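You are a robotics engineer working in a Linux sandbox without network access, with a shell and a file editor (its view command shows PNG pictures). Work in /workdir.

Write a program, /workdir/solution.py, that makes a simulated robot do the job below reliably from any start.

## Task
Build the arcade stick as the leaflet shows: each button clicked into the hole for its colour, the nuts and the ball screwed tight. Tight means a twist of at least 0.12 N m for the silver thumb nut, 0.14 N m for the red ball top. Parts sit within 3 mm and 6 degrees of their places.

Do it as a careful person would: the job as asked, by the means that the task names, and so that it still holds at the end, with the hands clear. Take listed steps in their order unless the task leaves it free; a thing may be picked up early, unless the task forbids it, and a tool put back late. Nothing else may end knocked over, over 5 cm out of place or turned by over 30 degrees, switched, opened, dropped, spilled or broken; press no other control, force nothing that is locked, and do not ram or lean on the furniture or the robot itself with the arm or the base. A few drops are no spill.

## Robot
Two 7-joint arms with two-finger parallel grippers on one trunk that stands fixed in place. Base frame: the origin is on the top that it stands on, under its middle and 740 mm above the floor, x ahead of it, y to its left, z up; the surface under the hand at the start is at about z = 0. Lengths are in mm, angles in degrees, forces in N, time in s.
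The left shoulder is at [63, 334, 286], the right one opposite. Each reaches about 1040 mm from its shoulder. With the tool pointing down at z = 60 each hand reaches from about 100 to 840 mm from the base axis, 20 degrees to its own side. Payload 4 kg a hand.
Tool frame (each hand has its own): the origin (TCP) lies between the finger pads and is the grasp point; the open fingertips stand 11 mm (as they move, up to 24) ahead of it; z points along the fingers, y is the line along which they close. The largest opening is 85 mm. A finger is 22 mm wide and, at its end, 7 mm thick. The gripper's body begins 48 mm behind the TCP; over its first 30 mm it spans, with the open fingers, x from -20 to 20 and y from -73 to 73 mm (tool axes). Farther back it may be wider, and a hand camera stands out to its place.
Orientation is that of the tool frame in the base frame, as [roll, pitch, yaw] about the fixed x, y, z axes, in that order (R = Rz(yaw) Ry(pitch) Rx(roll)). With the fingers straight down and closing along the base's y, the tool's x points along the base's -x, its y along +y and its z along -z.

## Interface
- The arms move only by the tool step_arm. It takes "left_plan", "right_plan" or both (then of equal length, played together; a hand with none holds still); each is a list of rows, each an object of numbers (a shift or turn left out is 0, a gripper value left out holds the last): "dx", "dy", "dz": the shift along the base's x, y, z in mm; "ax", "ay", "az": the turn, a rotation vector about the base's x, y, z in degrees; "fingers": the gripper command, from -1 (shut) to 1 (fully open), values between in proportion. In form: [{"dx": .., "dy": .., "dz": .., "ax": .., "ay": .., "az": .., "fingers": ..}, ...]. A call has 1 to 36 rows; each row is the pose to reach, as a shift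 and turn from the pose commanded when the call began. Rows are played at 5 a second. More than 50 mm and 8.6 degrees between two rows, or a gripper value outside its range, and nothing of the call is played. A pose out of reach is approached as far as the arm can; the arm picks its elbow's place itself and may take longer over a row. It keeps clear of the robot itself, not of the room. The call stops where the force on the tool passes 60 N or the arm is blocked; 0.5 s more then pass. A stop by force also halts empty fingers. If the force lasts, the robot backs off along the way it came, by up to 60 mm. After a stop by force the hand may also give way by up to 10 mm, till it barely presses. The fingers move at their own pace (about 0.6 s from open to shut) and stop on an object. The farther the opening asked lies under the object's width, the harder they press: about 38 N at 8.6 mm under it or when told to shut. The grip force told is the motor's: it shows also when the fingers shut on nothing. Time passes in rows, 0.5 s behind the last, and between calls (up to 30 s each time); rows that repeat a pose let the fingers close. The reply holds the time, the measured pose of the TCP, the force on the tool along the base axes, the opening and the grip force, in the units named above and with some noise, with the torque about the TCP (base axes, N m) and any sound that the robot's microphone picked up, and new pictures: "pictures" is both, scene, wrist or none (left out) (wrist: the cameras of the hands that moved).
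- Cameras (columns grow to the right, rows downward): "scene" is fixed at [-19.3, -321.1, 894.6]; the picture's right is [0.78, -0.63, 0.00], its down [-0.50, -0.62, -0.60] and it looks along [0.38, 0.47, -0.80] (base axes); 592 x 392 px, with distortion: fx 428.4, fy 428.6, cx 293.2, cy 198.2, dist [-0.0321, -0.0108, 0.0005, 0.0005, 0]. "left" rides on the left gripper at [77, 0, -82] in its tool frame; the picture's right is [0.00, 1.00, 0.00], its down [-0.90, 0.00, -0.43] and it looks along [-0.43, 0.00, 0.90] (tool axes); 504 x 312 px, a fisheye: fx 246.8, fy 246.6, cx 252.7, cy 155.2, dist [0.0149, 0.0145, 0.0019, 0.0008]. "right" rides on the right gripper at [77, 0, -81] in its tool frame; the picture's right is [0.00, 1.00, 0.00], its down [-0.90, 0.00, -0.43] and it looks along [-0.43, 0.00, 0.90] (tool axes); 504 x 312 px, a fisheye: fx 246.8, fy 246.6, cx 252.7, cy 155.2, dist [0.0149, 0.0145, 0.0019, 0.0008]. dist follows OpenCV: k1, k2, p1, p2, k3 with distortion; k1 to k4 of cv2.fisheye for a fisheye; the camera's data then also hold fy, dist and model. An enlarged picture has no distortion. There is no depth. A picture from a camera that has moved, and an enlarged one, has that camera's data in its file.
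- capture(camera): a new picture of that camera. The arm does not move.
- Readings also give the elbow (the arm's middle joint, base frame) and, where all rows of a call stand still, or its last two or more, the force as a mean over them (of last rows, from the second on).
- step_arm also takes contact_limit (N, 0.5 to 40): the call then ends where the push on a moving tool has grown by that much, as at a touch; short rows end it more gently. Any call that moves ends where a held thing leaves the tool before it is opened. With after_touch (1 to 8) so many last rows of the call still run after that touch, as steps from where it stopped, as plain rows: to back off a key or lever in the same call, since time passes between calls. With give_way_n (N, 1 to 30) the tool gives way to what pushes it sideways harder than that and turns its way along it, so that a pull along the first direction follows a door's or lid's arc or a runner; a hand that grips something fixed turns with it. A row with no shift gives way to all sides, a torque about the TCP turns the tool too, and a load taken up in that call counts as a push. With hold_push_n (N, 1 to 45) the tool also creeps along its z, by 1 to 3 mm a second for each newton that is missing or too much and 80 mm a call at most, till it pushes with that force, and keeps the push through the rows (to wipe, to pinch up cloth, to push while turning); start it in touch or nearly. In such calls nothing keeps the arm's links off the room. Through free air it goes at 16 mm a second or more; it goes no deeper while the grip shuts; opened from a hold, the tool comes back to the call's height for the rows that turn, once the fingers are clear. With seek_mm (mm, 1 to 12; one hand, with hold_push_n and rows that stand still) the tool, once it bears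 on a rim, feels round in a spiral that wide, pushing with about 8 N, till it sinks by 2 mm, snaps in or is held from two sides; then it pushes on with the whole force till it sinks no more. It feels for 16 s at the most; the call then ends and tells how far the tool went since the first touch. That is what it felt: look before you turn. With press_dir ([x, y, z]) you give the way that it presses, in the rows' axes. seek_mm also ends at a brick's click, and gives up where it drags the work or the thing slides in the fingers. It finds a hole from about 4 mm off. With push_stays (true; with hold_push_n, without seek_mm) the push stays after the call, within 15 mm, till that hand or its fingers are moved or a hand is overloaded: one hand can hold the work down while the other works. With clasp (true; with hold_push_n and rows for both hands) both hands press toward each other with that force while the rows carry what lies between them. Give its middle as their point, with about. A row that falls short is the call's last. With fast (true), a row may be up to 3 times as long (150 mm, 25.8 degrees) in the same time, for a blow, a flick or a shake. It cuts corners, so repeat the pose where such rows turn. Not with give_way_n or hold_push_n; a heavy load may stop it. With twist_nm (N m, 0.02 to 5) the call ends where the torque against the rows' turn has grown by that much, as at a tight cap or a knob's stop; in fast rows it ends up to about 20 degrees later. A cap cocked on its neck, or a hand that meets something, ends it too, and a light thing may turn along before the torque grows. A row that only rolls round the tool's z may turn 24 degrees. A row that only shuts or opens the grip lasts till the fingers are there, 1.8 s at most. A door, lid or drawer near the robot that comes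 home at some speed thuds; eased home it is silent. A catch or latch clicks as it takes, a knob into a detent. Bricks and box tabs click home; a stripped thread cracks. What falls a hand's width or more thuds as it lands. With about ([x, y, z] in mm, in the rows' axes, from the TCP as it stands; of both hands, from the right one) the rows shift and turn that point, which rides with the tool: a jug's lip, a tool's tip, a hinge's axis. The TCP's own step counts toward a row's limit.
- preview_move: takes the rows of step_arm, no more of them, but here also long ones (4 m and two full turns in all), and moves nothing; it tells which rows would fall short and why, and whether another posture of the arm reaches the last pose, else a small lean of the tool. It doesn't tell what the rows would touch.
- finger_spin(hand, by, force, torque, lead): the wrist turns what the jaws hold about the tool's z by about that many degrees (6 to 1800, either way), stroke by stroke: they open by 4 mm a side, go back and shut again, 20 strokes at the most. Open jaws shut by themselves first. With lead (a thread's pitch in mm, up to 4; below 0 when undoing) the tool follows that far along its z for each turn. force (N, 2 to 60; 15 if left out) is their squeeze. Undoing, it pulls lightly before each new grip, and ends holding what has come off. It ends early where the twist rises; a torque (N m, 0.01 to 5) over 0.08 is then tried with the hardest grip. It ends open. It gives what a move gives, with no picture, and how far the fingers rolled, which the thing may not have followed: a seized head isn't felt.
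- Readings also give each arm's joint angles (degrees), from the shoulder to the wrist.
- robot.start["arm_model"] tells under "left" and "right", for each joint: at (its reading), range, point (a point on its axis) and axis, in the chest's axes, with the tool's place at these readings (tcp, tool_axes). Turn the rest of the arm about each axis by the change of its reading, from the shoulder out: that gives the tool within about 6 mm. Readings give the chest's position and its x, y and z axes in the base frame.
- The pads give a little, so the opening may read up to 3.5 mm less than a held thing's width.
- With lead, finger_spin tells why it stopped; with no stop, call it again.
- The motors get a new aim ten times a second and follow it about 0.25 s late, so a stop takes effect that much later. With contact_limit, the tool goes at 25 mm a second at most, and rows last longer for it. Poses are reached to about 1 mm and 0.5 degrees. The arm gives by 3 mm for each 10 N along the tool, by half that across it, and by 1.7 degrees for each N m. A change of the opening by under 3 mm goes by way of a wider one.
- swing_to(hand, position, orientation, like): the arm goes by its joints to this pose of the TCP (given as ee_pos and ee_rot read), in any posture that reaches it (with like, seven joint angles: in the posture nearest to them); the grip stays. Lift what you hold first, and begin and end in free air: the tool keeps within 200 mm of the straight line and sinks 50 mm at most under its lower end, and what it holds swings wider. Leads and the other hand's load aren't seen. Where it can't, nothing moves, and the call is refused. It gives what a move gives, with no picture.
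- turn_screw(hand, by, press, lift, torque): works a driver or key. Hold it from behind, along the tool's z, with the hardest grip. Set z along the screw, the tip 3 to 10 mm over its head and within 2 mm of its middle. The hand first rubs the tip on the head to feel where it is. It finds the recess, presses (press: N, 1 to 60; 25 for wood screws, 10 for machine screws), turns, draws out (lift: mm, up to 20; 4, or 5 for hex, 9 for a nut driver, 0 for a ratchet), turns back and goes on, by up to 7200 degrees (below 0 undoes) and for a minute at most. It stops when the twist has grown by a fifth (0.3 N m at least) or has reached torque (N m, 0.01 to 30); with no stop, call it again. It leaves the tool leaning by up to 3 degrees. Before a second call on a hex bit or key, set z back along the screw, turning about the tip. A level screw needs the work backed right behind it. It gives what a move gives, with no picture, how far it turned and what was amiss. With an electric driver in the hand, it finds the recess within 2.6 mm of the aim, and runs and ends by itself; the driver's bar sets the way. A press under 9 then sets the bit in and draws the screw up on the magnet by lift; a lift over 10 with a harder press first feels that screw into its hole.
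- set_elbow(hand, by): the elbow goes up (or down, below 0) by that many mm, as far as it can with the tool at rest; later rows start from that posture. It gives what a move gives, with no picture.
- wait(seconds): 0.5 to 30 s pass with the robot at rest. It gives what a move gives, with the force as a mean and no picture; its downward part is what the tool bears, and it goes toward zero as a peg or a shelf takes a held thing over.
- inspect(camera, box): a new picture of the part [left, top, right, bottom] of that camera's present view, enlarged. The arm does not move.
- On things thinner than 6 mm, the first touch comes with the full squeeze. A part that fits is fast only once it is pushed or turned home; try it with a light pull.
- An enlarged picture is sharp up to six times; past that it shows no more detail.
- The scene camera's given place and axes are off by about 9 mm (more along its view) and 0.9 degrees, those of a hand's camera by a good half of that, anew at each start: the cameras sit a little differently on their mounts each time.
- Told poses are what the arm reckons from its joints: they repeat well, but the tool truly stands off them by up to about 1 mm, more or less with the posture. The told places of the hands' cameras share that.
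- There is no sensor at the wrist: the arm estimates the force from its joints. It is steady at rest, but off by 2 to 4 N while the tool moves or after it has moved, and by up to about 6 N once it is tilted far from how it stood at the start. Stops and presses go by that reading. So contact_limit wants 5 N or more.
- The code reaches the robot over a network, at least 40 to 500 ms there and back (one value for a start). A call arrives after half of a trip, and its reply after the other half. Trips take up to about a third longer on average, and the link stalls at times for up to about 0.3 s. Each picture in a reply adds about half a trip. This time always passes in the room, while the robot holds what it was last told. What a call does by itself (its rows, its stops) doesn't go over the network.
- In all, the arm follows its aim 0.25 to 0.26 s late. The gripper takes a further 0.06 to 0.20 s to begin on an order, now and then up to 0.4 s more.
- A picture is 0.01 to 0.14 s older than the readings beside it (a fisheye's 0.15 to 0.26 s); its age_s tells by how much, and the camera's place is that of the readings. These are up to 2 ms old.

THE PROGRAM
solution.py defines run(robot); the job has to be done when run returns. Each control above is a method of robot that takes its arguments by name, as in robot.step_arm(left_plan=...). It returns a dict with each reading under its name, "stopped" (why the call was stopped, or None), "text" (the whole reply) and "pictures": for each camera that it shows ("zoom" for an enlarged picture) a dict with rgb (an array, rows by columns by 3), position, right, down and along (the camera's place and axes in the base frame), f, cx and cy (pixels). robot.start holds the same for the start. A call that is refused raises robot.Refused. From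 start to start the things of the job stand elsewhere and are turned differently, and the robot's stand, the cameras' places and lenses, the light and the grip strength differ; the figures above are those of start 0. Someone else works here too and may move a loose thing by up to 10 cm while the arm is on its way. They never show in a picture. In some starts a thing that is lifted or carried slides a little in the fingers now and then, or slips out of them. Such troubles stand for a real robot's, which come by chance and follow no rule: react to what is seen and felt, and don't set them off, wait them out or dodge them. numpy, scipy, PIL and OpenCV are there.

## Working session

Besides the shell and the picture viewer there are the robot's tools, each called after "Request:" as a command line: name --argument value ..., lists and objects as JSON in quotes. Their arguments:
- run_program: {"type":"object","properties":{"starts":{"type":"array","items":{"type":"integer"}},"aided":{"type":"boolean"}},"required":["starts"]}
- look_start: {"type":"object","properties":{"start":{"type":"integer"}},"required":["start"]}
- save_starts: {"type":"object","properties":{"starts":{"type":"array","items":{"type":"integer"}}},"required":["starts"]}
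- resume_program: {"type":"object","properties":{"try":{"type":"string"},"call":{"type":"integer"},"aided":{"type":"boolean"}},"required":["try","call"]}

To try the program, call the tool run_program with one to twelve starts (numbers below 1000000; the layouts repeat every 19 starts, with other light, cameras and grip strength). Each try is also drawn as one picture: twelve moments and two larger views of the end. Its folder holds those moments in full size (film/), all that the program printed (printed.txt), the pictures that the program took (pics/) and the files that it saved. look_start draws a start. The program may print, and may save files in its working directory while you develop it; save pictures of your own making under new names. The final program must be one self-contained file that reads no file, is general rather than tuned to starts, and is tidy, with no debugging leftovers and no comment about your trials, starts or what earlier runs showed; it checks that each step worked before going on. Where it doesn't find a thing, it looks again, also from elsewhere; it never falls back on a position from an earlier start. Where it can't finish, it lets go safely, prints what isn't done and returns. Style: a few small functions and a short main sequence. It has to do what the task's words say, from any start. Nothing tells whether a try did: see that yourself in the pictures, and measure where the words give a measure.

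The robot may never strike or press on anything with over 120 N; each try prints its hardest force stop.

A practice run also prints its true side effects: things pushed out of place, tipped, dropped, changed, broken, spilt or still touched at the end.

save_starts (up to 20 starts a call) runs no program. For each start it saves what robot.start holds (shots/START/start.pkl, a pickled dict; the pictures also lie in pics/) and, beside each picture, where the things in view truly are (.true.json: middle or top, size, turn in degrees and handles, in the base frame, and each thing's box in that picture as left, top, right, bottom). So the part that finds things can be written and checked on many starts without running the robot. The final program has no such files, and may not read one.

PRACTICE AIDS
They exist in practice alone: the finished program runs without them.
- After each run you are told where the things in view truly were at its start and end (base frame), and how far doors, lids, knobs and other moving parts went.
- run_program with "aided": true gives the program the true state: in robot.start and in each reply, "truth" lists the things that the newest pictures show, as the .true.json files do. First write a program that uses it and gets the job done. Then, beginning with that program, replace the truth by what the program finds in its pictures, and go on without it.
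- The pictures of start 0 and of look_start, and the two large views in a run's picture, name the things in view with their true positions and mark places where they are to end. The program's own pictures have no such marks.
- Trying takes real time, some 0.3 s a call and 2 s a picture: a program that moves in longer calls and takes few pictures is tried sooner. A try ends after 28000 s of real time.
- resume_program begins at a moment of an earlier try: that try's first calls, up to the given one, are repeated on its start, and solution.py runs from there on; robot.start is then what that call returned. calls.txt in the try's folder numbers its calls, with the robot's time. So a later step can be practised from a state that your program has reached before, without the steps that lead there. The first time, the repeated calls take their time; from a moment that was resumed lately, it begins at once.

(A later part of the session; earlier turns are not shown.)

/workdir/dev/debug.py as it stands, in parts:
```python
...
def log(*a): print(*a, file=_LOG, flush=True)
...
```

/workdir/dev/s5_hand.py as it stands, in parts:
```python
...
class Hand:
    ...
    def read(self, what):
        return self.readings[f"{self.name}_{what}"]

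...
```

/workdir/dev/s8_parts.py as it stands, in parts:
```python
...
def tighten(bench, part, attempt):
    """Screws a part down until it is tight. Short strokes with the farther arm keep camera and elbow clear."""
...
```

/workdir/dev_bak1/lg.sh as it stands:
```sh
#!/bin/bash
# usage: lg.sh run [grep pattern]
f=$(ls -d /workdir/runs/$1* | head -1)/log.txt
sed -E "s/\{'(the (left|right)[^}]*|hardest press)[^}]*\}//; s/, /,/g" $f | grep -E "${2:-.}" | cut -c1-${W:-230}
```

Request:
run_program --starts '[101,102,103,104,105,106,107,108,109,110,111,112]'

```text
start 101: the program ran to its end; ended at 2930 s after 1009 calls; force stops 0; side effects: none; picture: runs/026_start101/film.png
truly, at the start (base frame, mm): arcade stick case middle [272.0, 94.0, 47.0], turned -90.0 degrees; button panel middle [298.0, 339.0, 16.0], turned -1.0 degrees; lever sleeve middle [474.0, -163.0, 27.0], turned -137.0 degrees; dust disc middle [462.0, -96.0, 15.0], turned -90.0 degrees; silver thumb nut middle [427.0, 15.0, 7.0], turned 86.0 degrees; silver thumb nut middle [400.0, 193.0, 7.0], turned -65.0 degrees; silver thumb nut middle [406.0, 71.0, 7.0], turned -66.0 degrees; silver thumb nut middle [452.0, 58.0, 7.0], turned -99.0 degrees; red arcade button middle [338.0, -82.0, 17.0], turned 83.0 degrees; red arcade button middle [117.0, -72.0, 17.0], turned 64.0 degrees; yellow arcade button middle [82.0, 25.0, 17.0], turned 21.0 degrees; yellow arcade button middle [527.0, -213.0, 17.0], turned -22.0 degrees; green arcade button middle [201.0, -137.0, 17.0], turned 130.0 degrees; green arcade button middle [349.0, -164.0, 17.0], turned -49.0 degrees; blue arcade button middle [406.0, -79.0, 17.0], turned -110.0 degrees; blue arcade button middle [98.0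, -171.0, 17.0], turned 91.0 degrees
truly, at the end (base frame, mm): arcade stick case middle [272.0, 93.0, 47.0], turned -90.0 degrees; button panel middle [272.0, 92.0, 50.0], turned -90.0 degrees; lever sleeve middle [264.0, 173.0, 61.0], turned -107.0 degrees; dust disc middle [263.0, 173.0, 53.0], turned -7.0 degrees; silver thumb nut middle [343.0, -18.0, 58.0], turned 10.0 degrees; silver thumb nut middle [201.0, -18.0, 58.0], turned 157.0 degrees; silver thumb nut middle [343.0, 204.0, 58.0], turned -72.0 degrees; silver thumb nut middle [201.0, 204.0, 58.0], turned -76.0 degrees; red arcade button middle [237.0, 112.0, 45.0], turned 59.0 degrees; red arcade button middle [278.0, 112.0, 45.0], turned 83.0 degrees; yellow arcade button middle [290.0, 72.0, 45.0], turned 42.0 degrees; yellow arcade button middle [249.0, 72.0, 45.0], turned 20.0 degrees; green arcade button middle [249.0, 32.0, 45.0], turned -176.0 degrees; green arcade button middle [290.0, 32.0, 45.0], turned 8.0 degrees; blue arcade button middle [284.0, -8.0, 45.0], turned -75.0 degrees; blue arcade button middle [243.0, -8.0, 45.0], turned -168.0 degrees
The arcade stick is built.

start 102: the program ran to its end; ended at 2974 s after 982 calls; force stops 0; side effects: none; picture: runs/026_start102/film.png
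truly, at the start (base frame, mm): arcade stick case middle [238.0, 48.0, 47.0], turned -1.0 degrees; button panel middle [327.0, 334.0, 16.0], turned 0.0 degrees; lever sleeve middle [265.0, -150.0, 21.0], turned -125.0 degrees; dust disc middle [462.0, -96.0, 15.0], turned -90.0 degrees; silver thumb nut middle [329.0, 216.0, 7.0], turned 41.0 degrees; silver thumb nut middle [462.0, 207.0, 7.0], turned -36.0 degrees; silver thumb nut middle [458.0, 103.0, 7.0], turned -20.0 degrees; silver thumb nut middle [463.0, 40.0, 7.0], turned -126.0 degrees; red arcade button middle [324.0, -142.0, 17.0], turned -96.0 degrees; red arcade button middle [164.0, -88.0, 17.0], turned -142.0 degrees; yellow arcade button middle [393.0, 175.0, 17.0], turned -170.0 degrees; yellow arcade button middle [529.0, -236.0, 17.0], turned -128.0 degrees; green arcade button middle [338.0, -85.0, 17.0], turned 67.0 degrees; green arcade button middle [140.0, -153.0, 17.0], turned -90.0 degrees; blue arcade button middle [401.0, -73.0, 17.0], turned -79.0 degrees; blue arcade button middle [206.0, -164.0, 17.0], turned -8.0 degrees
truly, at the end (base frame, mm): arcade stick case middle [237.0, 48.0, 47.0], turned -1.0 degrees; button panel middle [238.0, 48.0, 50.0], turned -1.0 degrees; lever sleeve middle [157.0, 41.0, 61.0], turned 111.0 degrees; dust disc middle [158.0, 40.0, 53.0], turned 66.0 degrees; silver thumb nut middle [350.0, 117.0, 58.0], turned 135.0 degrees; silver thumb nut middle [125.0, -21.0, 58.0], turned -158.0 degrees; silver thumb nut middle [347.0, -25.0, 58.0], turned -61.0 degrees; silver thumb nut middle [128.0, 121.0, 58.0], turned 18.0 degrees; red arcade button middle [217.0, 13.0, 45.0], turned -80.0 degrees; red arcade button middle [218.0, 54.0, 45.0],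 turned -112.0 degrees; yellow arcade button middle [257.0, 24.0, 45.0], turned 119.0 degrees; yellow arcade button middle [258.0, 65.0, 45.0], turned -46.0 degrees; green arcade button middle [298.0, 65.0, 45.0], turned -141.0 degrees; green arcade button middle [297.0, 24.0, 45.0], turned 89.0 degrees; blue arcade button middle [337.0, 17.0, 45.0], turned -77.0 degrees; blue arcade button middle [338.0, 58.0, 45.0], turned 34.0 degrees
The arcade stick is built.

start 103: the program ran to its end; ended at 2646 s after 985 calls; force stops 0; side effects: none; picture: runs/026_start103/film.png
truly, at the start (base frame, mm): arcade stick case middle [322.0, 157.0, 47.0], turned -90.0 degrees; button panel middle [377.0, 387.0, 16.0], turned 0.0 degrees; lever sleeve middle [517.0, -89.0, 27.0], turned 22.0 degrees; dust disc middle [505.0, -42.0, 15.0], turned -90.0 degrees; silver thumb nut middle [513.0, 258.0, 7.0], turned -99.0 degrees; silver thumb nut middle [515.0, 207.0, 7.0], turned -54.0 degrees; silver thumb nut middle [449.0, 201.0, 7.0], turned -159.0 degrees; silver thumb nut middle [607.0, -125.0, 7.0], turned -32.0 degrees; red arcade button middle [46.0, -85.0, 17.0], turned 68.0 degrees; red arcade button middle [150.0, 100.0, 17.0], turned 179.0 degrees; yellow arcade button middle [324.0, -25.0, 17.0], turned -95.0 degrees; yellow arcade button middle [251.0, -88.0, 17.0], turned 56.0 degrees; green arcade button middle [380.0, -18.0, 17.0], turned -79.0 degrees; green arcade button middle [112.0, -10.0, 17.0], turned 45.0 degrees; blue arcade button middle [452.0, -39.0, 17.0], turned -85.0 degrees; blue arcade button middle [181.0, -63.0, 17.0], turned -80.0 degrees
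truly, at the end (base frame, mm): arcade stick case middle [321.0, 158.0, 47.0], turned -89.0 degrees; button panel middle [322.0, 157.0, 50.0], turned -89.0 degrees; lever sleeve middle [312.0, 237.0, 61.0], turned 43.0 degrees; dust disc middle [312.0, 237.0, 53.0], turned -24.0 degrees; silver thumb nut middle [395.0, 48.0, 58.0], turned -156.0 degrees; silver thumb nut middle [248.0, 267.0, 58.0], turned -18.0 degrees; silver thumb nut middle [390.0, 270.0, 58.0], turned -124.0 degrees; silver thumb nut middle [253.0, 45.0, 58.0], turned 100.0 degrees; red arcade button middle [287.0, 176.0, 45.0], turned 71.0 degrees; red arcade button middle [328.0, 177.0, 45.0], turned 162.0 degrees; yellow arcade button middle [341.0, 137.0, 45.0], turned -100.0 degrees; yellow arcade button middle [300.0, 137.0, 45.0], turned 70.0 degrees; green arcade button middle [341.0, 97.0, 45.0], turned -49.0 degrees; green arcade button middle [300.0, 97.0, 45.0], turned 11.0 degrees; blue arcade button middle [337.0, 58.0, 45.0], turned -51.0 degrees; blue arcade button middle [295.0, 56.0, 45.0], turned -100.0 degrees
The arcade stick is built.

start 104: the program ran to its end; ended at 3092 s after 1043 calls; force stops 0; side effects: none; picture: runs/026_start104/film.png
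truly, at the start (base frame, mm): arcade stick case middle [272.0, 94.0, 47.0], turned -90.0 degrees; button panel middle [324.0, 326.0, 16.0], turned 1.0 degrees; lever sleeve middle [570.0, -166.0, 21.0], turned -133.0 degrees; dust disc middle [462.0, -96.0, 15.0], turned -90.0 degrees; silver thumb nut middle [462.0, 202.0, 7.0], turned -85.0 degrees; silver thumb nut middle [460.0, 159.0, 7.0], turned -77.0 degrees; silver thumb nut middle [459.0, 115.0, 7.0], turned -102.0 degrees; silver thumb nut middle [467.0, 76.0, 7.0], turned -85.0 degrees; red arcade button middle [265.0, -154.0, 17.0], turned 80.0 degrees; red arcade button middle [192.0, -108.0, 17.0], turned -62.0 degrees; yellow arcade button middle [260.0, -81.0, 17.0], turned -97.0 degrees; yellow arcade button middle [136.0, -12.0, 17.0], turned 92.0 degrees; green arcade button middle [101.0, 172.0, 17.0], turned 51.0 degrees; green arcade button middle [125.0, -79.0, 17.0], turned -7.0 degrees; blue arcade button middle [323.0, -141.0, 17.0], turned 79.0 degrees; blue arcade button middle [72.0, -231.0, 17.0], turned 145.0 degrees
truly, at the end (base frame, mm): arcade stick case middle [273.0, 94.0, 47.0], turned -90.0 degrees; button panel middle [272.0, 94.0, 50.0], turned -90.0 degrees; lever sleeve middle [265.0, 175.0, 61.0], turned -161.0 degrees; dust disc middle [266.0, 175.0, 53.0], turned -51.0 degrees; silver thumb nut middle [202.0, -17.0, 58.0], turned 124.0 degrees; silver thumb nut middle [344.0, -17.0, 58.0], turned -145.0 degrees; silver thumb nut middle [344.0, 205.0, 58.0], turned -100.0 degrees; silver thumb nut middle [202.0, 205.0, 58.0], turned -75.0 degrees; red arcade button middle [278.0, 114.0, 45.0], turned 88.0 degrees; red arcade button middle [237.0, 114.0, 45.0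], turned -159.0 degrees; yellow arcade button middle [290.0, 74.0, 45.0], turned -83.0 degrees; yellow arcade button middle [249.0, 74.0, 45.0], turned 24.0 degrees; green arcade button middle [249.0, 34.0, 45.0], turned 163.0 degrees; green arcade button middle [290.0, 34.0, 45.0], turned 97.0 degrees; blue arcade button middle [284.0, -6.0, 45.0], turned 99.0 degrees; blue arcade button middle [243.0, -6.0, 45.0], turned 127.0 degrees
Trying again: the black button is not where it was
Trying again: the left hand met something on its way down
The arcade stick is built.

start 105: the program ran to its end; ended at 3288 s after 979 calls; force stops 0; side effects: none; picture: runs/026_start105/film.png
truly, at the start (base frame, mm): arcade stick case middle [226.0, 227.0, 47.0], turned -90.0 degrees; button panel middle [277.0, 483.0, 16.0], turned 0.0 degrees; lever sleeve middle [173.0, 7.0, 21.0], turned 76.0 degrees; dust disc middle [414.0, 99.0, 15.0], turned -93.0 degrees; silver thumb nut middle [415.0, 366.0, 7.0], turned -129.0 degrees; silver thumb nut middle [404.0, 205.0, 7.0], turned 50.0 degrees; silver thumb nut middle [411.0, 320.0, 7.0], turned 5.0 degrees; silver thumb nut middle [350.0, 69.0, 7.0], turned -163.0 degrees; red arcade button middle [285.0, -15.0, 17.0], turned -84.0 degrees; red arcade button middle [70.0, 86.0, 17.0], turned -27.0 degrees; yellow arcade button middle [-47.0, 85.0, 17.0], turned -110.0 degrees; yellow arcade button middle [348.0, -16.0, 17.0], turned 53.0 degrees; green arcade button middle [508.0, -57.0, 17.0], turned -96.0 degrees; green arcade button middle [119.0, -21.0, 17.0], turned -99.0 degrees; blue arcade button middle [354.0, 135.0, 17.0], turned -94.0 degrees; blue arcade button middle [235.0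, 59.0, 17.0], turned 18.0 degrees
truly, at the end (base frame, mm): arcade stick case middle [226.0, 226.0, 47.0], turned -91.0 degrees; button panel middle [226.0, 226.0, 50.0], turned -91.0 degrees; lever sleeve middle [219.0, 307.0, 61.0], turned 20.0 degrees; dust disc middle [219.0, 306.0, 53.0], turned -40.0 degrees; silver thumb nut middle [153.0, 116.0, 58.0], turned 114.0 degrees; silver thumb nut middle [298.0, 337.0, 58.0], turned 63.0 degrees; silver thumb nut middle [295.0, 115.0, 58.0], turned -77.0 degrees; silver thumb nut middle [156.0, 338.0, 58.0], turned 3.0 degrees; red arcade button middle [232.0, 246.0, 45.0], turned -65.0 degrees; red arcade button middle [191.0, 246.0, 45.0], turned -128.0 degrees; yellow arcade button middle [243.0, 206.0, 45.0], turned -160.0 degrees; yellow arcade button middle [202.0, 206.0, 45.0], turned 110.0 degrees; green arcade button middle [243.0, 166.0, 45.0], turned 17.0 degrees; green arcade button middle [202.0, 166.0, 45.0], turned -104.0 degrees; blue arcade button middle [236.0, 126.0, 45.0], turned -39.0 degrees; blue arcade button middle [195.0, 126.0, 45.0], turned -18.0 degrees
The arcade stick is built.

start 106: the program ran to its end; ended at 2822 s after 969 calls; force stops 0; side effects: none; picture: runs/026_start106/film.png
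truly, at the start (base frame, mm): arcade stick case middle [322.0, 144.0, 47.0], turned -90.0 degrees; button panel middle [377.0, 383.0, 16.0], turned 0.0 degrees; lever sleeve middle [444.0, -138.0, 21.0], turned -90.0 degrees; dust disc middle [512.0, -47.0, 15.0], turned -90.0 degrees; silver thumb nut middle [463.0, 258.0, 7.0], turned 20.0 degrees; silver thumb nut middle [508.0, 186.0, 7.0], turned 19.0 degrees; silver thumb nut middle [584.0, -147.0, 7.0], turned 170.0 degrees; silver thumb nut middle [500.0, 139.0, 7.0], turned 111.0 degrees; red arcade button middle [405.0, -90.0, 17.0], turned 40.0 degrees; red arcade button middle [180.0, 203.0, 17.0], turned -76.0 degrees; yellow arcade button middle [105.0, 32.0, 17.0], turned 62.0 degrees; yellow arcade button middle [639.0, -116.0, 17.0], turned 122.0 degrees; green arcade button middle [394.0, -32.0, 17.0], turned -86.0 degrees; green arcade button middle [210.0, -113.0, 17.0], turned -156.0 degrees; blue arcade button middle [318.0, -56.0, 17.0], turned 98.0 degrees; blue arcade button middle [149.0, -72.0, 17.0], turned 105.0 degrees
truly, at the end (base frame, mm): arcade stick case middle [322.0, 144.0, 47.0], turned -90.0 degrees; button panel middle [322.0, 144.0, 50.0], turned -90.0 degrees; lever sleeve middle [313.0, 224.0, 61.0], turned 154.0 degrees; dust disc middle [313.0, 224.0, 53.0], turned -40.0 degrees; silver thumb nut middle [393.0, 33.0, 58.0], turned 28.0 degrees; silver thumb nut middle [393.0, 255.0, 58.0], turned 45.0 degrees; silver thumb nut middle [251.0, 33.0, 58.0], turned 38.0 degrees; silver thumb nut middle [251.0, 255.0, 58.0], turned -132.0 degrees; red arcade button middle [287.0, 163.0, 45.0], turned 71.0 degrees; red arcade button middle [328.0, 164.0, 45.0],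 turned -92.0 degrees; yellow arcade button middle [299.0, 124.0, 45.0], turned 57.0 degrees; yellow arcade button middle [340.0, 124.0, 45.0], turned 162.0 degrees; green arcade button middle [341.0, 84.0, 45.0], turned 32.0 degrees; green arcade button middle [300.0, 84.0, 45.0], turned 179.0 degrees; blue arcade button middle [294.0, 43.0, 45.0], turned 77.0 degrees; blue arcade button middle [335.0, 44.0, 45.0], turned 104.0 degrees
The arcade stick is built.

start 107: the program ran to its end; ended at 2893 s after 975 calls; force stops 0; side effects: none; picture: runs/026_start107/film.png
truly, at the start (base frame, mm): arcade stick case middle [329.0, 150.0, 47.0], turned -90.0 degrees; button panel middle [347.0, 390.0, 16.0], turned -2.0 degrees; lever sleeve middle [511.0, 177.0, 21.0], turned -104.0 degrees; dust disc middle [512.0, -47.0, 15.0], turned -90.0 degrees; silver thumb nut middle [512.0, 276.0, 7.0], turned -98.0 degrees; silver thumb nut middle [508.0, 218.0, 7.0], turned 123.0 degrees; silver thumb nut middle [647.0, -97.0, 7.0], turned 168.0 degrees; silver thumb nut middle [516.0, 129.0, 7.0], turned -168.0 degrees; red arcade button middle [246.0, -115.0, 17.0], turned 24.0 degrees; red arcade button middle [113.0, -11.0, 17.0], turned -28.0 degrees; yellow arcade button middle [307.0, -61.0, 17.0], turned -87.0 degrees; yellow arcade button middle [437.0, -105.0, 17.0], turned 19.0 degrees; green arcade button middle [647.0, -157.0, 17.0], turned -117.0 degrees; green arcade button middle [200.0, 125.0, 17.0], turned -45.0 degrees; blue arcade button middle [440.0, -14.0, 17.0], turned 34.0 degrees; blue arcade button middle [370.0, -48.0, 17.0], turned -164.0 degrees
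truly, at the end (base frame, mm): arcade stick case middle [329.0, 151.0, 47.0], turned -90.0 degrees; button panel middle [329.0, 150.0, 50.0], turned -90.0 degrees; lever sleeve middle [320.0, 231.0, 61.0], turned 63.0 degrees; dust disc middle [320.0, 232.0, 53.0], turned -41.0 degrees; silver thumb nut middle [400.0, 40.0, 58.0], turned -166.0 degrees; silver thumb nut middle [258.0, 40.0, 58.0], turned 13.0 degrees; silver thumb nut middle [258.0, 262.0, 58.0], turned -174.0 degrees; silver thumb nut middle [400.0, 262.0, 58.0], turned -151.0 degrees; red arcade button middle [294.0, 170.0, 45.0], turned 40.0 degrees; red arcade button middle [335.0, 171.0, 45.0], turned -48.0 degrees; yellow arcade button middle [347.0, 131.0, 45.0], turned -75.0 degrees; yellow arcade button middle [306.0, 130.0, 45.0], turned 110.0 degrees; green arcade button middle [347.0, 91.0, 45.0], turned -122.0 degrees; green arcade button middle [306.0, 90.0, 45.0], turned -132.0 degrees; blue arcade button middle [342.0, 51.0, 45.0], turned 78.0 degrees; blue arcade button middle [301.0, 50.0, 45.0], turned 166.0 degrees
The arcade stick is built.

start 108: the program ran to its end; ended at 3210 s after 985 calls; force stops 0; side effects: none; picture: runs/026_start108/film.png
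truly, at the start (base frame, mm): arcade stick case middle [272.0, 194.0, 47.0], turned -90.0 degrees; button panel middle [311.0, 427.0, 16.0], turned -1.0 degrees; lever sleeve middle [418.0, 208.0, 21.0], turned 97.0 degrees; dust disc middle [458.0, -10.0, 15.0], turned -86.0 degrees; silver thumb nut middle [441.0, 305.0, 7.0], turned -77.0 degrees; silver thumb nut middle [447.0, 246.0, 7.0], turned -92.0 degrees; silver thumb nut middle [470.0, 183.0, 7.0], turned 44.0 degrees; silver thumb nut middle [530.0, -92.0, 7.0], turned 26.0 degrees; red arcade button middle [121.0, 52.0, 17.0], turned 11.0 degrees; red arcade button middle [132.0, 205.0, 17.0], turned -142.0 degrees; yellow arcade button middle [163.0, -36.0, 17.0], turned -124.0 degrees; yellow arcade button middle [583.0, -87.0, 17.0], turned -91.0 degrees; green arcade button middle [321.0, 21.0, 17.0], turned -66.0 degrees; green arcade button middle [222.0, -2.0, 17.0], turned 169.0 degrees; blue arcade button middle [378.0, -53.0, 17.0], turned -53.0 degrees; blue arcade button middle [404.0, 24.0, 17.0], turned -94.0 degrees
truly, at the end (base frame, mm): arcade stick case middle [271.0, 194.0, 47.0], turned -91.0 degrees; button panel middle [271.0, 194.0, 50.0], turned -91.0 degrees; lever sleeve middle [264.0, 274.0, 61.0], turned -177.0 degrees; dust disc middle [263.0, 274.0, 53.0], turned -37.0 degrees; silver thumb nut middle [341.0, 82.0, 58.0], turned -121.0 degrees; silver thumb nut middle [343.0, 304.0, 58.0], turned -80.0 degrees; silver thumb nut middle [201.0, 305.0, 58.0], turned 145.0 degrees; silver thumb nut middle [199.0, 83.0, 58.0], turned -115.0 degrees; red arcade button middle [278.0, 214.0, 45.0], turned 11.0 degrees; red arcade button middle [237.0, 214.0, 45.0],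 turned -154.0 degrees; yellow arcade button middle [248.0, 174.0, 45.0], turned 173.0 degrees; yellow arcade button middle [289.0, 174.0, 45.0], turned -51.0 degrees; green arcade button middle [248.0, 134.0, 45.0], turned -109.0 degrees; green arcade button middle [289.0, 134.0, 45.0], turned -160.0 degrees; blue arcade button middle [241.0, 94.0, 45.0], turned -72.0 degrees; blue arcade button middle [282.0, 94.0, 45.0], turned -46.0 degrees
The arcade stick is built.

start 109: the program ran to its end; ended at 2073 s after 493 calls; force stops 0; side effects: none; picture: runs/026_start109/film.png
truly, at the start (base frame, mm): arcade stick case middle [272.0, 94.0, 47.0], turned -90.0 degrees; button panel middle [319.0, 338.0, 16.0], turned -1.0 degrees; lever sleeve middle [496.0, -194.0, 21.0], turned -153.0 degrees; dust disc middle [462.0, -82.0, 15.0], turned -89.0 degrees; silver thumb nut middle [414.0, 129.0, 7.0], turned 155.0 degrees; silver thumb nut middle [462.0, 142.0, 7.0], turned 137.0 degrees; silver thumb nut middle [451.0, 62.0, 7.0], turned -100.0 degrees; silver thumb nut middle [593.0, -158.0, 7.0], turned 93.0 degrees; red arcade button middle [333.0, -157.0, 17.0], turned -101.0 degrees; red arcade button middle [249.0, -92.0, 17.0], turned 176.0 degrees; yellow arcade button middle [188.0, -128.0, 17.0], turned 8.0 degrees; yellow arcade button middle [311.0, -83.0, 17.0], turned 22.0 degrees; green arcade button middle [389.0, -124.0, 17.0], turned 81.0 degrees; green arcade button middle [84.0, -123.0, 17.0], turned 34.0 degrees; blue arcade button middle [571.0, -226.0, 17.0], turned -128.0 degrees; blue arcade button middle [115.0, 45.0, 17.0], turned 137.0 degrees
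truly, at the end (base frame, mm): arcade stick case middle [271.0, 95.0, 47.0], turned -90.0 degrees; button panel middle [271.0, 94.0, 50.0], turned -90.0 degrees; lever sleeve middle [496.0, -194.0, 21.0], turned -153.0 degrees; dust disc middle [462.0, -82.0, 15.0], turned -89.0 degrees; silver thumb nut middle [342.0, -16.0, 63.0], turned -170.0 degrees; silver thumb nut middle [343.0, 206.0, 63.0], turned -169.0 degrees; silver thumb nut middle [200.0, -16.0, 63.0], turned 157.0 degrees; silver thumb nut middle [201.0, 206.0, 58.0], turned 82.0 degrees; red arcade button middle [333.0, -157.0, 17.0], turned -101.0 degrees; red arcade button middle [249.0, -92.0, 17.0], turned 176.0 degrees; yellow arcade button middle [188.0, -128.0, 17.0], turned 8.0 degrees; yellow arcade button middle [311.0, -83.0, 17.0], turned 22.0 degrees; green arcade button middle [389.0, -124.0, 17.0], turned 81.0 degrees; green arcade button middle [84.0, -123.0, 17.0], turned 34.0 degrees; blue arcade button middle [571.0, -226.0, 17.0], turned -128.0 degrees; blue arcade button middle [115.0, 45.0, 17.0], turned 137.0 degrees
Trying again: the thumb nut did not come tight
Trying again: the thumb nut did not come tight
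Trying again: the thumb nut did not come tight
Stopped: the thumb nut did not come tight. Not done: thumb nut, black button, red button, yellow button, green button, blue button, sleeve, dust disc, ball top.

start 110: the program ran to its end; ended at 3031 s after 1015 calls; force stops 0; side effects: none; picture: runs/026_start110/film.png
truly, at the start (base frame, mm): arcade stick case middle [322.0, 244.0, 47.0], turned -90.0 degrees; button panel middle [302.0, 487.0, 16.0], turned 3.0 degrees; lever sleeve middle [421.0, 67.0, 21.0], turned -6.0 degrees; dust disc middle [512.0, 54.0, 15.0], turned -90.0 degrees; silver thumb nut middle [505.0, 412.0, 7.0], turned -83.0 degrees; silver thumb nut middle [514.0, 284.0, 7.0], turned -69.0 degrees; silver thumb nut middle [507.0, 198.0, 7.0], turned -85.0 degrees; silver thumb nut middle [511.0, 157.0, 7.0], turned -29.0 degrees; red arcade button middle [393.0, 8.0, 17.0], turned 63.0 degrees; red arcade button middle [328.0, -12.0, 17.0], turned 130.0 degrees; yellow arcade button middle [52.0, 115.0, 17.0], turned 37.0 degrees; yellow arcade button middle [455.0, 204.0, 17.0], turned 128.0 degrees; green arcade button middle [367.0, 72.0, 17.0], turned -83.0 degrees; green arcade button middle [129.0, 206.0, 17.0], turned -82.0 degrees; blue arcade button middle [589.0, -90.0, 17.0], turned 177.0 degrees; blue arcade button middle [161.0, 83.0, 17.0], turned 132.0 degrees
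truly, at the end (base frame, mm): arcade stick case middle [322.0, 244.0, 47.0], turned -90.0 degrees; button panel middle [322.0, 243.0, 50.0], turned -90.0 degrees; lever sleeve middle [314.0, 323.0, 61.0], turned 74.0 degrees; dust disc middle [313.0, 323.0, 53.0], turned -31.0 degrees; silver thumb nut middle [393.0, 355.0, 58.0], turned -154.0 degrees; silver thumb nut middle [251.0, 132.0, 58.0], turned 137.0 degrees; silver thumb nut middle [393.0, 133.0, 58.0], turned -147.0 degrees; silver thumb nut middle [251.0, 354.0, 58.0], turned -5.0 degrees; red arcade button middle [328.0, 263.0, 45.0], turned 93.0 degrees; red arcade button middle [287.0, 263.0, 45.0], turned 76.0 degrees; yellow arcade button middle [299.0, 223.0, 45.0], turned -32.0 degrees; yellow arcade button middle [340.0, 223.0, 45.0], turned 140.0 degrees; green arcade button middle [299.0, 183.0, 45.0], turned -131.0 degrees; green arcade button middle [340.0, 183.0, 45.0], turned 47.0 degrees; blue arcade button middle [334.0, 143.0, 45.0], turned -179.0 degrees; blue arcade button middle [293.0, 143.0, 45.0], turned 15.0 degrees
Trying again: the thumb nut did not come tight
Trying again: the black button is not where it was
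The arcade stick is built.

start 111: the program ran to its end; ended at 2872 s after 1006 calls; force stops 0; side effects: none; picture: runs/026_start111/film.png
truly, at the start (base frame, mm): arcade stick case middle [322.0, 144.0, 47.0], turned -90.0 degrees; button panel middle [372.0, 391.0, 16.0], turned 2.0 degrees; lever sleeve middle [497.0, 5.0, 27.0], turned -164.0 degrees; dust disc middle [512.0, -46.0, 15.0], turned -90.0 degrees; silver thumb nut middle [498.0, 260.0, 7.0], turned 71.0 degrees; silver thumb nut middle [448.0, 261.0, 7.0], turned -107.0 degrees; silver thumb nut middle [507.0, 72.0, 7.0], turned 94.0 degrees; silver thumb nut middle [516.0, 193.0, 7.0], turned -109.0 degrees; red arcade button middle [92.0, -118.0, 17.0], turned 10.0 degrees; red arcade button middle [237.0, -69.0, 17.0], turned -175.0 degrees; yellow arcade button middle [614.0, -126.0, 17.0], turned -25.0 degrees; yellow arcade button middle [430.0, -95.0, 17.0], turned -5.0 degrees; green arcade button middle [393.0, -24.0, 17.0], turned -92.0 degrees; green arcade button middle [88.0, 89.0, 17.0], turned 128.0 degrees; blue arcade button middle [448.0, -24.0, 17.0], turned -104.0 degrees; blue arcade button middle [367.0, -118.0, 17.0], turned 35.0 degrees
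truly, at the end (base frame, mm): arcade stick case middle [321.0, 145.0, 47.0], turned -89.0 degrees; button panel middle [321.0, 145.0, 50.0], turned -89.0 degrees; lever sleeve middle [311.0, 225.0, 61.0], turned -101.0 degrees; dust disc middle [311.0, 225.0, 53.0], turned -40.0 degrees; silver thumb nut middle [393.0, 35.0, 58.0], turned 26.0 degrees; silver thumb nut middle [248.0, 255.0, 58.0], turned -75.0 degrees; silver thumb nut middle [251.0, 33.0, 58.0], turned -66.0 degrees; silver thumb nut middle [390.0, 257.0, 58.0], turned -90.0 degrees; red arcade button middle [286.0, 165.0, 45.0], turned 123.0 degrees; red arcade button middle [327.0, 165.0, 45.0], turned 178.0 degrees; yellow arcade button middle [298.0, 125.0, 45.0], turned 46.0 degrees; yellow arcade button middle [339.0, 125.0, 45.0], turned 7.0 degrees; green arcade button middle [299.0, 85.0, 45.0], turned -179.0 degrees; green arcade button middle [340.0, 85.0, 45.0], turned 159.0 degrees; blue arcade button middle [334.0, 45.0, 45.0], turned -56.0 degrees; blue arcade button middle [293.0, 45.0, 45.0], turned 13.0 degrees
Trying again: the black button is not where it was
The arcade stick is built.

start 112: the program ran to its end; ended at 6233 s after 1515 calls; force stops 0; side effects: none; picture: runs/026_start112/film.png
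truly, at the start (base frame, mm): arcade stick case middle [270.0, 95.0, 47.0], turned -90.0 degrees; button panel middle [344.0, 335.0, 16.0], turned -3.0 degrees; lever sleeve middle [164.0, -93.0, 21.0], turned 143.0 degrees; dust disc middle [459.0, -96.0, 15.0], turned -87.0 degrees; silver thumb nut middle [456.0, 211.0, 7.0], turned -85.0 degrees; silver thumb nut middle [461.0, 118.0, 7.0], turned -112.0 degrees; silver thumb nut middle [267.0, -78.0, 7.0], turned 169.0 degrees; silver thumb nut middle [553.0, -173.0, 7.0], turned 101.0 degrees; red arcade button middle [367.0, -120.0, 17.0], turned 38.0 degrees; red arcade button middle [50.0, -182.0, 17.0], turned -117.0 degrees; yellow arcade button middle [120.0, -18.0, 17.0], turned -173.0 degrees; yellow arcade button middle [397.0, -53.0, 17.0], turned 163.0 degrees; green arcade button middle [121.0, 95.0, 17.0], turned -92.0 degrees; green arcade button middle [456.0, 23.0, 17.0], turned -114.0 degrees; blue arcade button middle [173.0, -164.0, 17.0], turned 123.0 degrees; blue arcade button middle [302.0, -154.0, 17.0], turned -53.0 degrees
truly, at the end (base frame, mm): arcade stick case middle [272.0, 95.0, 47.0], turned -91.0 degrees; button panel middle [273.0, 95.0, 50.0], turned -91.0 degrees; lever sleeve middle [266.0, 175.0, 61.0], turned 32.0 degrees; dust disc middle [266.0, 175.0, 53.0], turned -35.0 degrees; silver thumb nut middle [342.0, -17.0, 58.0], turned -80.0 degrees; silver thumb nut middle [345.0, 205.0, 58.0], turned -95.0 degrees; silver thumb nut middle [203.0, 207.0, 58.0], turned 0.0 degrees; silver thumb nut middle [200.0, -15.0, 58.0], turned -105.0 degrees; red arcade button middle [238.0, 116.0, 45.0], turned -165.0 degrees; red arcade button middle [279.0, 115.0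, 45.0], turned -57.0 degrees; yellow arcade button middle [290.0, 75.0, 45.0], turned -79.0 degrees; yellow arcade button middle [249.0, 76.0, 45.0], turned 97.0 degrees; green arcade button middle [249.0, 36.0, 45.0], turned -75.0 degrees; green arcade button middle [290.0, 35.0, 45.0], turned -98.0 degrees; blue arcade button middle [283.0, -5.0, 45.0], turned -158.0 degrees; blue arcade button middle [242.0, -4.0, 45.0], turned -66.0 degrees
Trying again: the thumb nut is not where it was
Trying again: the thumb nut did not come tight
Trying again: the thumb nut did not come tight
Trying again: the thumb nut did not come tight
Trying again: the thumb nut did not come tight
Trying again: the thumb nut did not come tight
The arcade stick is built.
```

```bash
cd /workdir && ls runs/026_start109 && cat dev/lg.sh && grep -n "== STEP\|!! SETBACK" runs/026_start109/log.txt | head -40
```

```text
calls.txt
ck.pkl
film
film.png
log.txt
pics
printed.txt
relief.npy
shots.pkl
solution.py
#!/bin/bash
# usage: lg.sh run from to [grep pattern]   (call numbers)
f=$(ls -d /workdir/runs/$1* | head -1)/log.txt
awk -v a=$2 -v b=$3 '/^#[0-9]+/{n=substr($1,2)+0} n>=a&&n<=b' $f | sed -E "s/, /,/g; s/; the commanded pose[^{]*//; s/<fit_one//; s/<mount_panel//; s/<pick<pick/<pick/; s/ +/ /g; s/ e \[[^]]*\] j3 [-0-9]+//; s/STOP stopped( in row [0-9]+)? \([a-z ]+\):/STOP/; s/the force on the tool changed by as much as was asked/touch/; s/ 0\. 0\. / /g" | grep -E "${4:-.}" | cut -c1-${W:-200}
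104:== STEP 75 fit ('thumb nut', array([-111.,  -71.]))
137:== STEP 98 fit ('thumb nut', array([-111.,   71.]))
169:== STEP 120 fit ('thumb nut', array([111., -71.]))
200:== STEP 142 fit ('thumb nut', array([111.,  71.]))
232:== STEP 165 tighten ('thumb nut', array([-111.,  -71.]))
341:!! SETBACK tighten the thumb nut did not come tight
451:!! SETBACK tighten the thumb nut did not come tight
562:!! SETBACK tighten the thumb nut did not come tight
563:== STEP 491 withdraw ()
```

```bash
cd /workdir && cat tmp/spin.py; grep -n "tighten" runs/026_start109/log.txt | cut -c1-330 | sed -n 1,20p
```

```text
import re,sys,glob
for r in sys.argv[1:]:
    L=open(glob.glob('/workdir/runs/%s*'%r)[0]+'/log.txt').read().split('\n'); print('--',r); cur=None
    def flush():
        if cur: print('  ',cur['h'],'n',len(cur['s']),'sum',round(sum(cur['s'])),'last',cur['s'][-3:],cur.get('p0'),cur.get('p1'),cur.get('e'),'|',cur.get('stop','')[:90], cur.get('sb',''))
    for l in L:
        if l.startswith('== STEP') or '!! SETBACK' in l:
            if cur and '!!' in l: cur['sb']='!!'+l[-25:]
            flush(); cur=None
        m=re.match(r"#(\d+) tighten.*? ([lr]) t (\S+) (\[.*?\]) (\[.*?\]).*roll\w*[^:]*': ([-0-9.]+)",l)
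        if m:
            cur=cur or dict(h='#'+m[1]+' '+m[2]+' lean%d'%abs(eval(m[5])[1]),s=[],p0=m[4]); cur['s'].append(float(m[6])); cur['p1']=m[4]
            s=re.search(r'STOP (.*?)\{',l); cur['stop']=s[1] if s else ''
    flush()
232:== STEP 165 tighten ('thumb nut', array([-111.,  -71.]))
234:#168 shot 47 check_panel<visit<tighten
236:#169 descend<tighten r t 417.4 [201.3, 203.5, 102.4] [180.0, 0.1, -30.1] F [1.0, 0.7, -0.2] w 29.6 0.1 e [163, -55, 587] j3 -8 j7 -110  
237:#170 descend<tighten r t 419.4 [201.5, 203.7, 79.2] [180.0, 0.1, -30.1] F [1.1, 0.3, -1.1] w 29.6 0.1 e [165, -45, 578] j3 -7 j7 -110  
238:#171 tighten r t 425.8 [200.8, 203.0, 79.1] [180.0, 0.1, -90.3] F [0.2, 1.1, -1.0] w 29.6 0.1 e [103, -30, 577] j3 14 j7 -156  {'fingers rolled': 60.0, 'strokes': 1}
239:#172 tighten r t 428.3 [200.9, 204.0, 80.1] [-180.0, 0.1, -29.7] F [1.0, -1.0, -1.6] w 29.6 0.0 e [147, -41, 579] j3 -2 j7 -106  
240:#173 tighten r t 435.2 [200.8, 203.5, 79.6] [179.9, 0.1, -89.9] F [-0.2, 1.3, -1.7] w 29.6 0.0 e [92, -26, 575] j3 18 j7 -153  {'fingers rolled': 60.0, 'strokes': 1}
241:#174 tighten r t 437.7 [202.3, 203.4, 79.0] [-180.0, -0.3, -29.9] F [1.0, 0.0, -1.9] w 29.6 0.1 e [134, -37, 579] j3 3 j7 -103  
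242:#175 tighten r t 444.4 [200.6, 202.7, 79.0] [-179.9, -0.2, -89.5] F [1.6, 1.1, -1.2] w 29.6 0.0 e [83, -23, 572] j3 21 j7 -151  {'fingers rolled': 60.0, 'strokes': 1}
243:#176 tighten r t 446.8 [201.3, 204.0, 79.8] [-179.8, -0.1, -30.3] F [-0.7, 0.2, -2.6] w 29.6 0.1 e [126, -36, 579] j3 6 j7 -102  
244:#177 tighten r t 453.5 [200.9, 203.4, 79.9] [179.9, 0.2, -90.2] F [0.3, 1.3, 0.1] w 29.6 0.0 e [82, -23, 573] j3 21 j7 -151  {'fingers rolled': 60.0, 'strokes': 1}
245:#178 tighten r t 456.0 [201.5, 203.6, 79.5] [179.8, 0.2, -29.7] F [1.0, 0.3, -3.6] w 29.6 0.0 e [127, -35, 579] j3 6 j7 -100  
246:#179 tighten r t 462.9 [200.7, 203.6, 78.9] [179.9, -0.1, -89.9] F [0.4, 0.9, -1.9] w 29.6 0.0 e [81, -22, 571] j3 22 j7 -150  {'fingers rolled': 60.0, 'strokes': 1}
247:#180 tighten r t 465.3 [202.2, 203.7, 79.6] [180.0, 0.0, -30.0] F [-0.4, 0.1, -1.1] w 30.0 0.2 e [125, -35, 579] j3 6 j7 -100  
248:#181 tighten r t 471.7 [200.7, 202.7, 79.4] [179.9, 0.1, -90.0] F [1.2, 0.0, -1.7] w 29.6 0.1 e [79, -22, 572] j3 22 j7 -150  {'fingers rolled': 60.0, 'strokes': 1}
249:#182 tighten r t 474.2 [202.1, 203.5, 79.6] [179.9, 0.0, -29.7] F [1.1, 0.6, 0.0] w 29.6 0.0 e [124, -35, 579] j3 7 j7 -100  
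250:#183 tighten r t 480.6 [200.6, 203.0, 79.4] [179.8, 0.1, -89.7] F [0.4, 0.3, -0.5] w 29.6 0.0 e [79, -22, 572] j3 22 j7 -150  {'fingers rolled': 60.0, 'strokes': 1}
251:#184 tighten r t 483.0 [202.0, 203.6, 80.2] [-179.9, 0.1, -30.0] F [-0.2, 1.0, -2.2] w 29.6 0.0 e [123, -35, 579] j3 7 j7 -100  
252:#185 tighten r t 489.7 [200.5, 202.9, 79.8] [-179.9, 0.2, -90.0] F [2.1, 0.3, -0.2] w 29.6 0.1 e [76, -22, 572] j3 23 j7 -150  {'fingers rolled': 60.0, 'strokes': 1}
253:#186 tighten r t 492.2 [202.0, 203.0, 78.9] [-180.0, 0.1, -29.7] F [1.2, 0.2, -1.5] w 29.6 0.0 e [123, -34, 579] j3 8 j7 -100  
```

```bash
cd /workdir && cat > tmp/sp2.py <<'E'
import re,sys,glob
for r in sys.argv[1:]:
    L=open(glob.glob('/workdir/runs/%s*'%r)[0]+'/log.txt').read().split('\n'); print('--',r); cur=None
    def flush():
        if cur: print('  ',cur['h'],'n',len(cur['s']),'sum',round(sum(cur['s'])),'last',cur['s'][-2:],'dt',cur['dt'][-2:],'|',cur.get('stop','')[:70], cur.get('sb',''))
    t0=0
    for l in L:
        if l.startswith('== STEP') or '!! SETBACK' in l:
            if cur and '!!' in l: cur['sb']='!!'+l[-25:]
            flush(); cur=None
        m=re.match(r"#(\d+) tighten.*? ([lr]) t (\S+) (\[.*?\]) (\[.*?\]).*roll\w*[^:]*': ([-0-9.]+)",l)
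        if m:
            cur=cur or dict(h='#'+m[1]+' '+m[2]+' lean%d'%abs(eval(m[5])[1]),s=[],dt=[],p0=m[4]); cur['s'].append(float(m[6])); cur['p1']=m[4]; cur['dt'].append(round(float(m[3])-t0,1))
            s=re.search(r'STOP (.*?)\{',l); cur['stop']=s[1] if s else ''
        m=re.search(r" t (\S+) \[",l)
        if m: t0=float(m[1])
    flush()
E
python3 tmp/sp2.py 026_start101 026_start102 026_start103 026_start109 026_start110 026_start112; for s in 101 102 103 104 105 106 107 108 109 110 111 112; do echo -n "$s "; grep -m1 "seize<pick" runs/026_start$s/log.txt | grep -o " w [0-9.]* [0-9.]*"; done
```

```text
-- 026_start101
   #167 r lean0 n 39 sum 2282 last [60.0, 2.0] dt [15.3, 11.1] | the twist at the wrist rose to the torque asked for  
   #254 r lean0 n 42 sum 2462 last [60.0, 2.0] dt [7.7, 11.9] | the twist at the wrist rose to the torque asked for  
   #351 l lean0 n 37 sum 2162 last [60.0, 2.0] dt [6.5, 12.4] | the twist at the wrist rose to the torque asked for  
   #435 l lean0 n 44 sum 2582 last [60.0, 2.0] dt [7.3, 11.7] | the twist at the wrist rose to the torque asked for  
   #932 r lean0 n 36 sum 2142 last [60.0, 42.0] dt [6.5, 15.1] | the twist at the wrist rose to the torque asked for  
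-- 026_start102
   #167 r lean0 n 37 sum 2178 last [60.0, 18.0] dt [6.6, 12.7] | the twist at the wrist rose to the torque asked for  
   #253 l lean10 n 37 sum 2171 last [60.0, 11.0] dt [7.2, 12.3] | the twist at the wrist rose to the torque asked for  
   #336 l lean0 n 37 sum 2171 last [60.0, 11.0] dt [6.7, 12.7] | the twist at the wrist rose to the torque asked for  
   #422 r lean0 n 37 sum 2171 last [60.0, 11.0] dt [6.6, 13.1] | the twist at the wrist rose to the torque asked for  
   #904 r lean0 n 36 sum 2141 last [60.0, 41.0] dt [6.5, 15.4] | the twist at the wrist rose to the torque asked for  
-- 026_start103
   #181 r lean0 n 37 sum 2207 last [60.0, 47.0] dt [6.3, 15.6] | the twist at the wrist rose to the torque asked for  
   #264 r lean0 n 37 sum 2172 last [60.0, 12.0] dt [6.4, 12.3] | the twist at the wrist rose to the torque asked for  
   #347 r lean0 n 37 sum 2202 last [60.0, 42.0] dt [6.4, 14.2] | the twist at the wrist rose to the torque asked for  
   #430 r lean0 n 37 sum 2203 last [60.0, 43.0] dt [6.4, 14.3] | the twist at the wrist rose to the torque asked for  
   #908 r lean0 n 36 sum 2141 last [60.0, 41.0] dt [6.4, 14.6] | the twist at the wrist rose to the torque asked for  
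-- 026_start109
   #171 r lean0 n 50 sum 3000 last [60.0, 60.0] dt [8.5, 8.5] |  !!mb nut did not come tight
   #280 r lean0 n 50 sum 3000 last [60.0, 60.0] dt [7.0, 7.9] |  !!mb nut did not come tight
   #389 r lean10 n 50 sum 3000 last [60.0, 60.0] dt [8.5, 7.9] |  !!mb nut did not come tight
-- 026_start110
   #174 r lean0 n 1 sum 0 last [0.0] dt [2.4] | the jaws are shut, and hold nothing  !!mb nut did not come tight
   #186 r lean0 n 37 sum 2212 last [60.0, 52.0] dt [6.5, 15.7] | the twist at the wrist rose to the torque asked for  
   #272 l lean0 n 38 sum 2222 last [60.0, 2.0] dt [14.9, 11.8] | the twist at the wrist rose to the torque asked for  
   #361 r lean0 n 37 sum 2181 last [60.0, 21.0] dt [6.4, 12.6] | the twist at the wrist rose to the torque asked for  
   #444 r lean0 n 37 sum 2171 last [60.0, 11.0] dt [6.4, 12.1] | the twist at the wrist rose to the torque asked for  
   #938 r lean0 n 36 sum 2141 last [60.0, 41.0] dt [14.0, 21.7] | the twist at the wrist rose to the torque asked for  
-- 026_start112
   #191 r lean0 n 50 sum 3000 last [60.0, 60.0] dt [8.0, 7.6] |  !!mb nut did not come tight
   #300 r lean0 n 50 sum 3000 last [60.0, 60.0] dt [8.0, 7.7] |  !!mb nut did not come tight
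   #409 r lean12 n 49 sum 2916 last [60.0, 36.0] dt [16.2, 13.6] | the twist at the wrist rose to the torque asked for  
   #516 r lean0 n 50 sum 3000 last [60.0, 60.0] dt [7.9, 7.9] |  !!mb nut did not come tight
   #625 r lean0 n 15 sum 887 last [60.0, 47.0] dt [15.1, 14.5] | the twist at the wrist rose to the torque asked for  
   #667 l lean0 n 39 sum 2322 last [60.0, 42.0] dt [15.3, 14.2] | the twist at the wrist rose to the torque asked for  
   #754 l lean0 n 50 sum 3000 last [60.0, 60.0] dt [7.4, 7.9] |  !!mb nut did not come tight
   #863 l lean0 n 50 sum 3000 last [60.0, 60.0] dt [14.8, 15.4] |  !!mb nut did not come tight
   #972 l lean10 n 36 sum 2140 last [60.0, 40.0] dt [7.6, 14.5] | the twist at the wrist rose to the torque asked for  
   #1438 r lean0 n 36 sum 2141 last [60.0, 41.0] dt [6.8, 15.5] | the twist at the wrist rose to the torque asked for  
101  w 19.7 30.3
102  w 19.7 42.7
103  w 19.1 28.6
104  w 19.6 26.7
105  w 19.5 41.9
106  w 20.0 33.8
107  w 20.0 36.3
108  w 19.6 35.7
109  w 19.2 20.9
110  w 19.9 31.6
111  w 20.0 36.3
112  w 19.9 20.3
```

```bash
cd /workdir && sed -n 1,12p runs/026_start109/calls.txt | cut -c1-200; sed -n 168,176p runs/026_start109/calls.txt | cut -c1-400; grep -n "tighten r t" runs/026_start109/log.txt | grep rolled | awk '{print $1,$5}' | tr '\n' ' ' | head -c 3000
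```

```text
1 2.6 s swing_to
2 5.0 s swing_to
3 8.1 s swing_to
4 14.2 s swing_to
5 14.6 s inspect
6 17.2 s swing_to
7 17.5 s inspect
8 23.7 s swing_to
9 24.0 s inspect
10 26.3 s swing_to
11 26.6 s inspect
12 31.6 s swing_to
168 413.5 s inspect
169 417.4 s step_arm
170 419.4 s step_arm
171 425.8 s finger_spin
172 428.3 s step_arm
173 435.2 s finger_spin
174 437.7 s step_arm
175 444.4 s finger_spin
176 446.8 s step_arm
238:#171 425.8 240:#173 435.2 242:#175 444.4 244:#177 453.5 246:#179 462.9 248:#181 471.7 250:#183 480.6 252:#185 489.7 254:#187 498.8 256:#189 508.0 258:#191 517.1 260:#193 526.0 262:#195 534.8 264:#197 544.0 266:#199 553.1 268:#201 562.2 270:#203 571.4 272:#205 580.5 274:#207 589.6 276:#209 598.8 278:#211 607.9 280:#213 616.8 282:#215 625.9 284:#217 635.1 286:#219 643.9 288:#221 653.0 290:#223 662.2 292:#225 671.3 294:#227 680.8 296:#229 689.9 298:#231 698.8 300:#233 707.6 302:#235 716.7 304:#237 725.9 306:#239 735.0 308:#241 744.1 310:#243 754.5 312:#245 764.8 314:#247 775.2 316:#249 785.5 318:#251 795.6 320:#253 805.3 322:#255 815.4 324:#257 825.7 326:#259 836.0 328:#261 846.4 330:#263 856.7 332:#265 867.1 334:#267 878.0 336:#269 889.0 348:#280 914.2 350:#282 931.4 352:#284 949.2 354:#286 959.2 356:#288 969.5 358:#290 987.3 360:#292 1005.1 362:#294 1022.9 364:#296 1040.9 366:#298 1058.4 368:#300 1076.2 370:#302 1093.7 372:#304 1111.4 374:#306 1128.9 376:#308 1139.2 378:#310 1156.7 380:#312 1167.0 382:#314 1185.1 384:#316 1195.5 386:#318 1205.8 388:#320 1216.2 390:#322 1226.8 392:#324 1237.1 394:#326 1247.8 396:#328 1258.1 398:#330 1268.5 400:#332 1278.8 402:#334 1289.3 404:#336 1299.0 406:#338 1309.4 408:#340 1320.3 410:#342 1331.5 412:#344 1341.9 414:#346 1352.2 416:#348 1362.6 418:#350 1372.3 420:#352 1382.7 422:#354 1392.1 424:#356 1401.8 426:#358 1419.3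 428:#360 1429.1 430:#362 1438.8 432:#364 1456.3 434:#366 1465.7 436:#368 1475.5 438:#370 1485.8 440:#372 1495.6 442:#374 1505.7 444:#376 1515.1 446:#378 1525.5 459:#389 1552.4 461:#391 1562.1 463:#393 1572.0 465:#395 1581.7 467:#397 1591.5 469:#399 1602.2 471:#401 1611.9 473:#403 1622.3 475:#405 1638.2 477:#407 1647.8 479:#409 1664.5 481:#411 1674.2 483:#413 1683.9 485:#415 1694.3 487:#417 1704.7 489:#419 1714.1 491:#421 1724.5 493:#423 1734.2 495:#425 1743.9 497:#427 1754.4 499:#429 1764.1 501:#431 1774.6 503:#433 1784.3 505:#435 1794.6 507:#437 1804.1 509:#439 1814.4 511:#441 1823.9 513:#443 1834.4 515:#445 1844.9 517:#447 1854.9 519:#449 1865.2 521:#451 1874.8 523:#453 1884.5 525:#455 1894.9 527:#457 1905.2 529:#459 1915.6 531:#461 1925.3 533:#463 1935.7 535:#465 1946.0 537:#467 1956.4 539:#469 1965.9 541:#471 1976.2 543:#473 1987.2 545:#475 1997.6 547:#477 2008.6 549:#479 2018.6 551:#481 2029.0 553:#483 2039.5 555:#485 2050.4 557:#487 2060.8 
```

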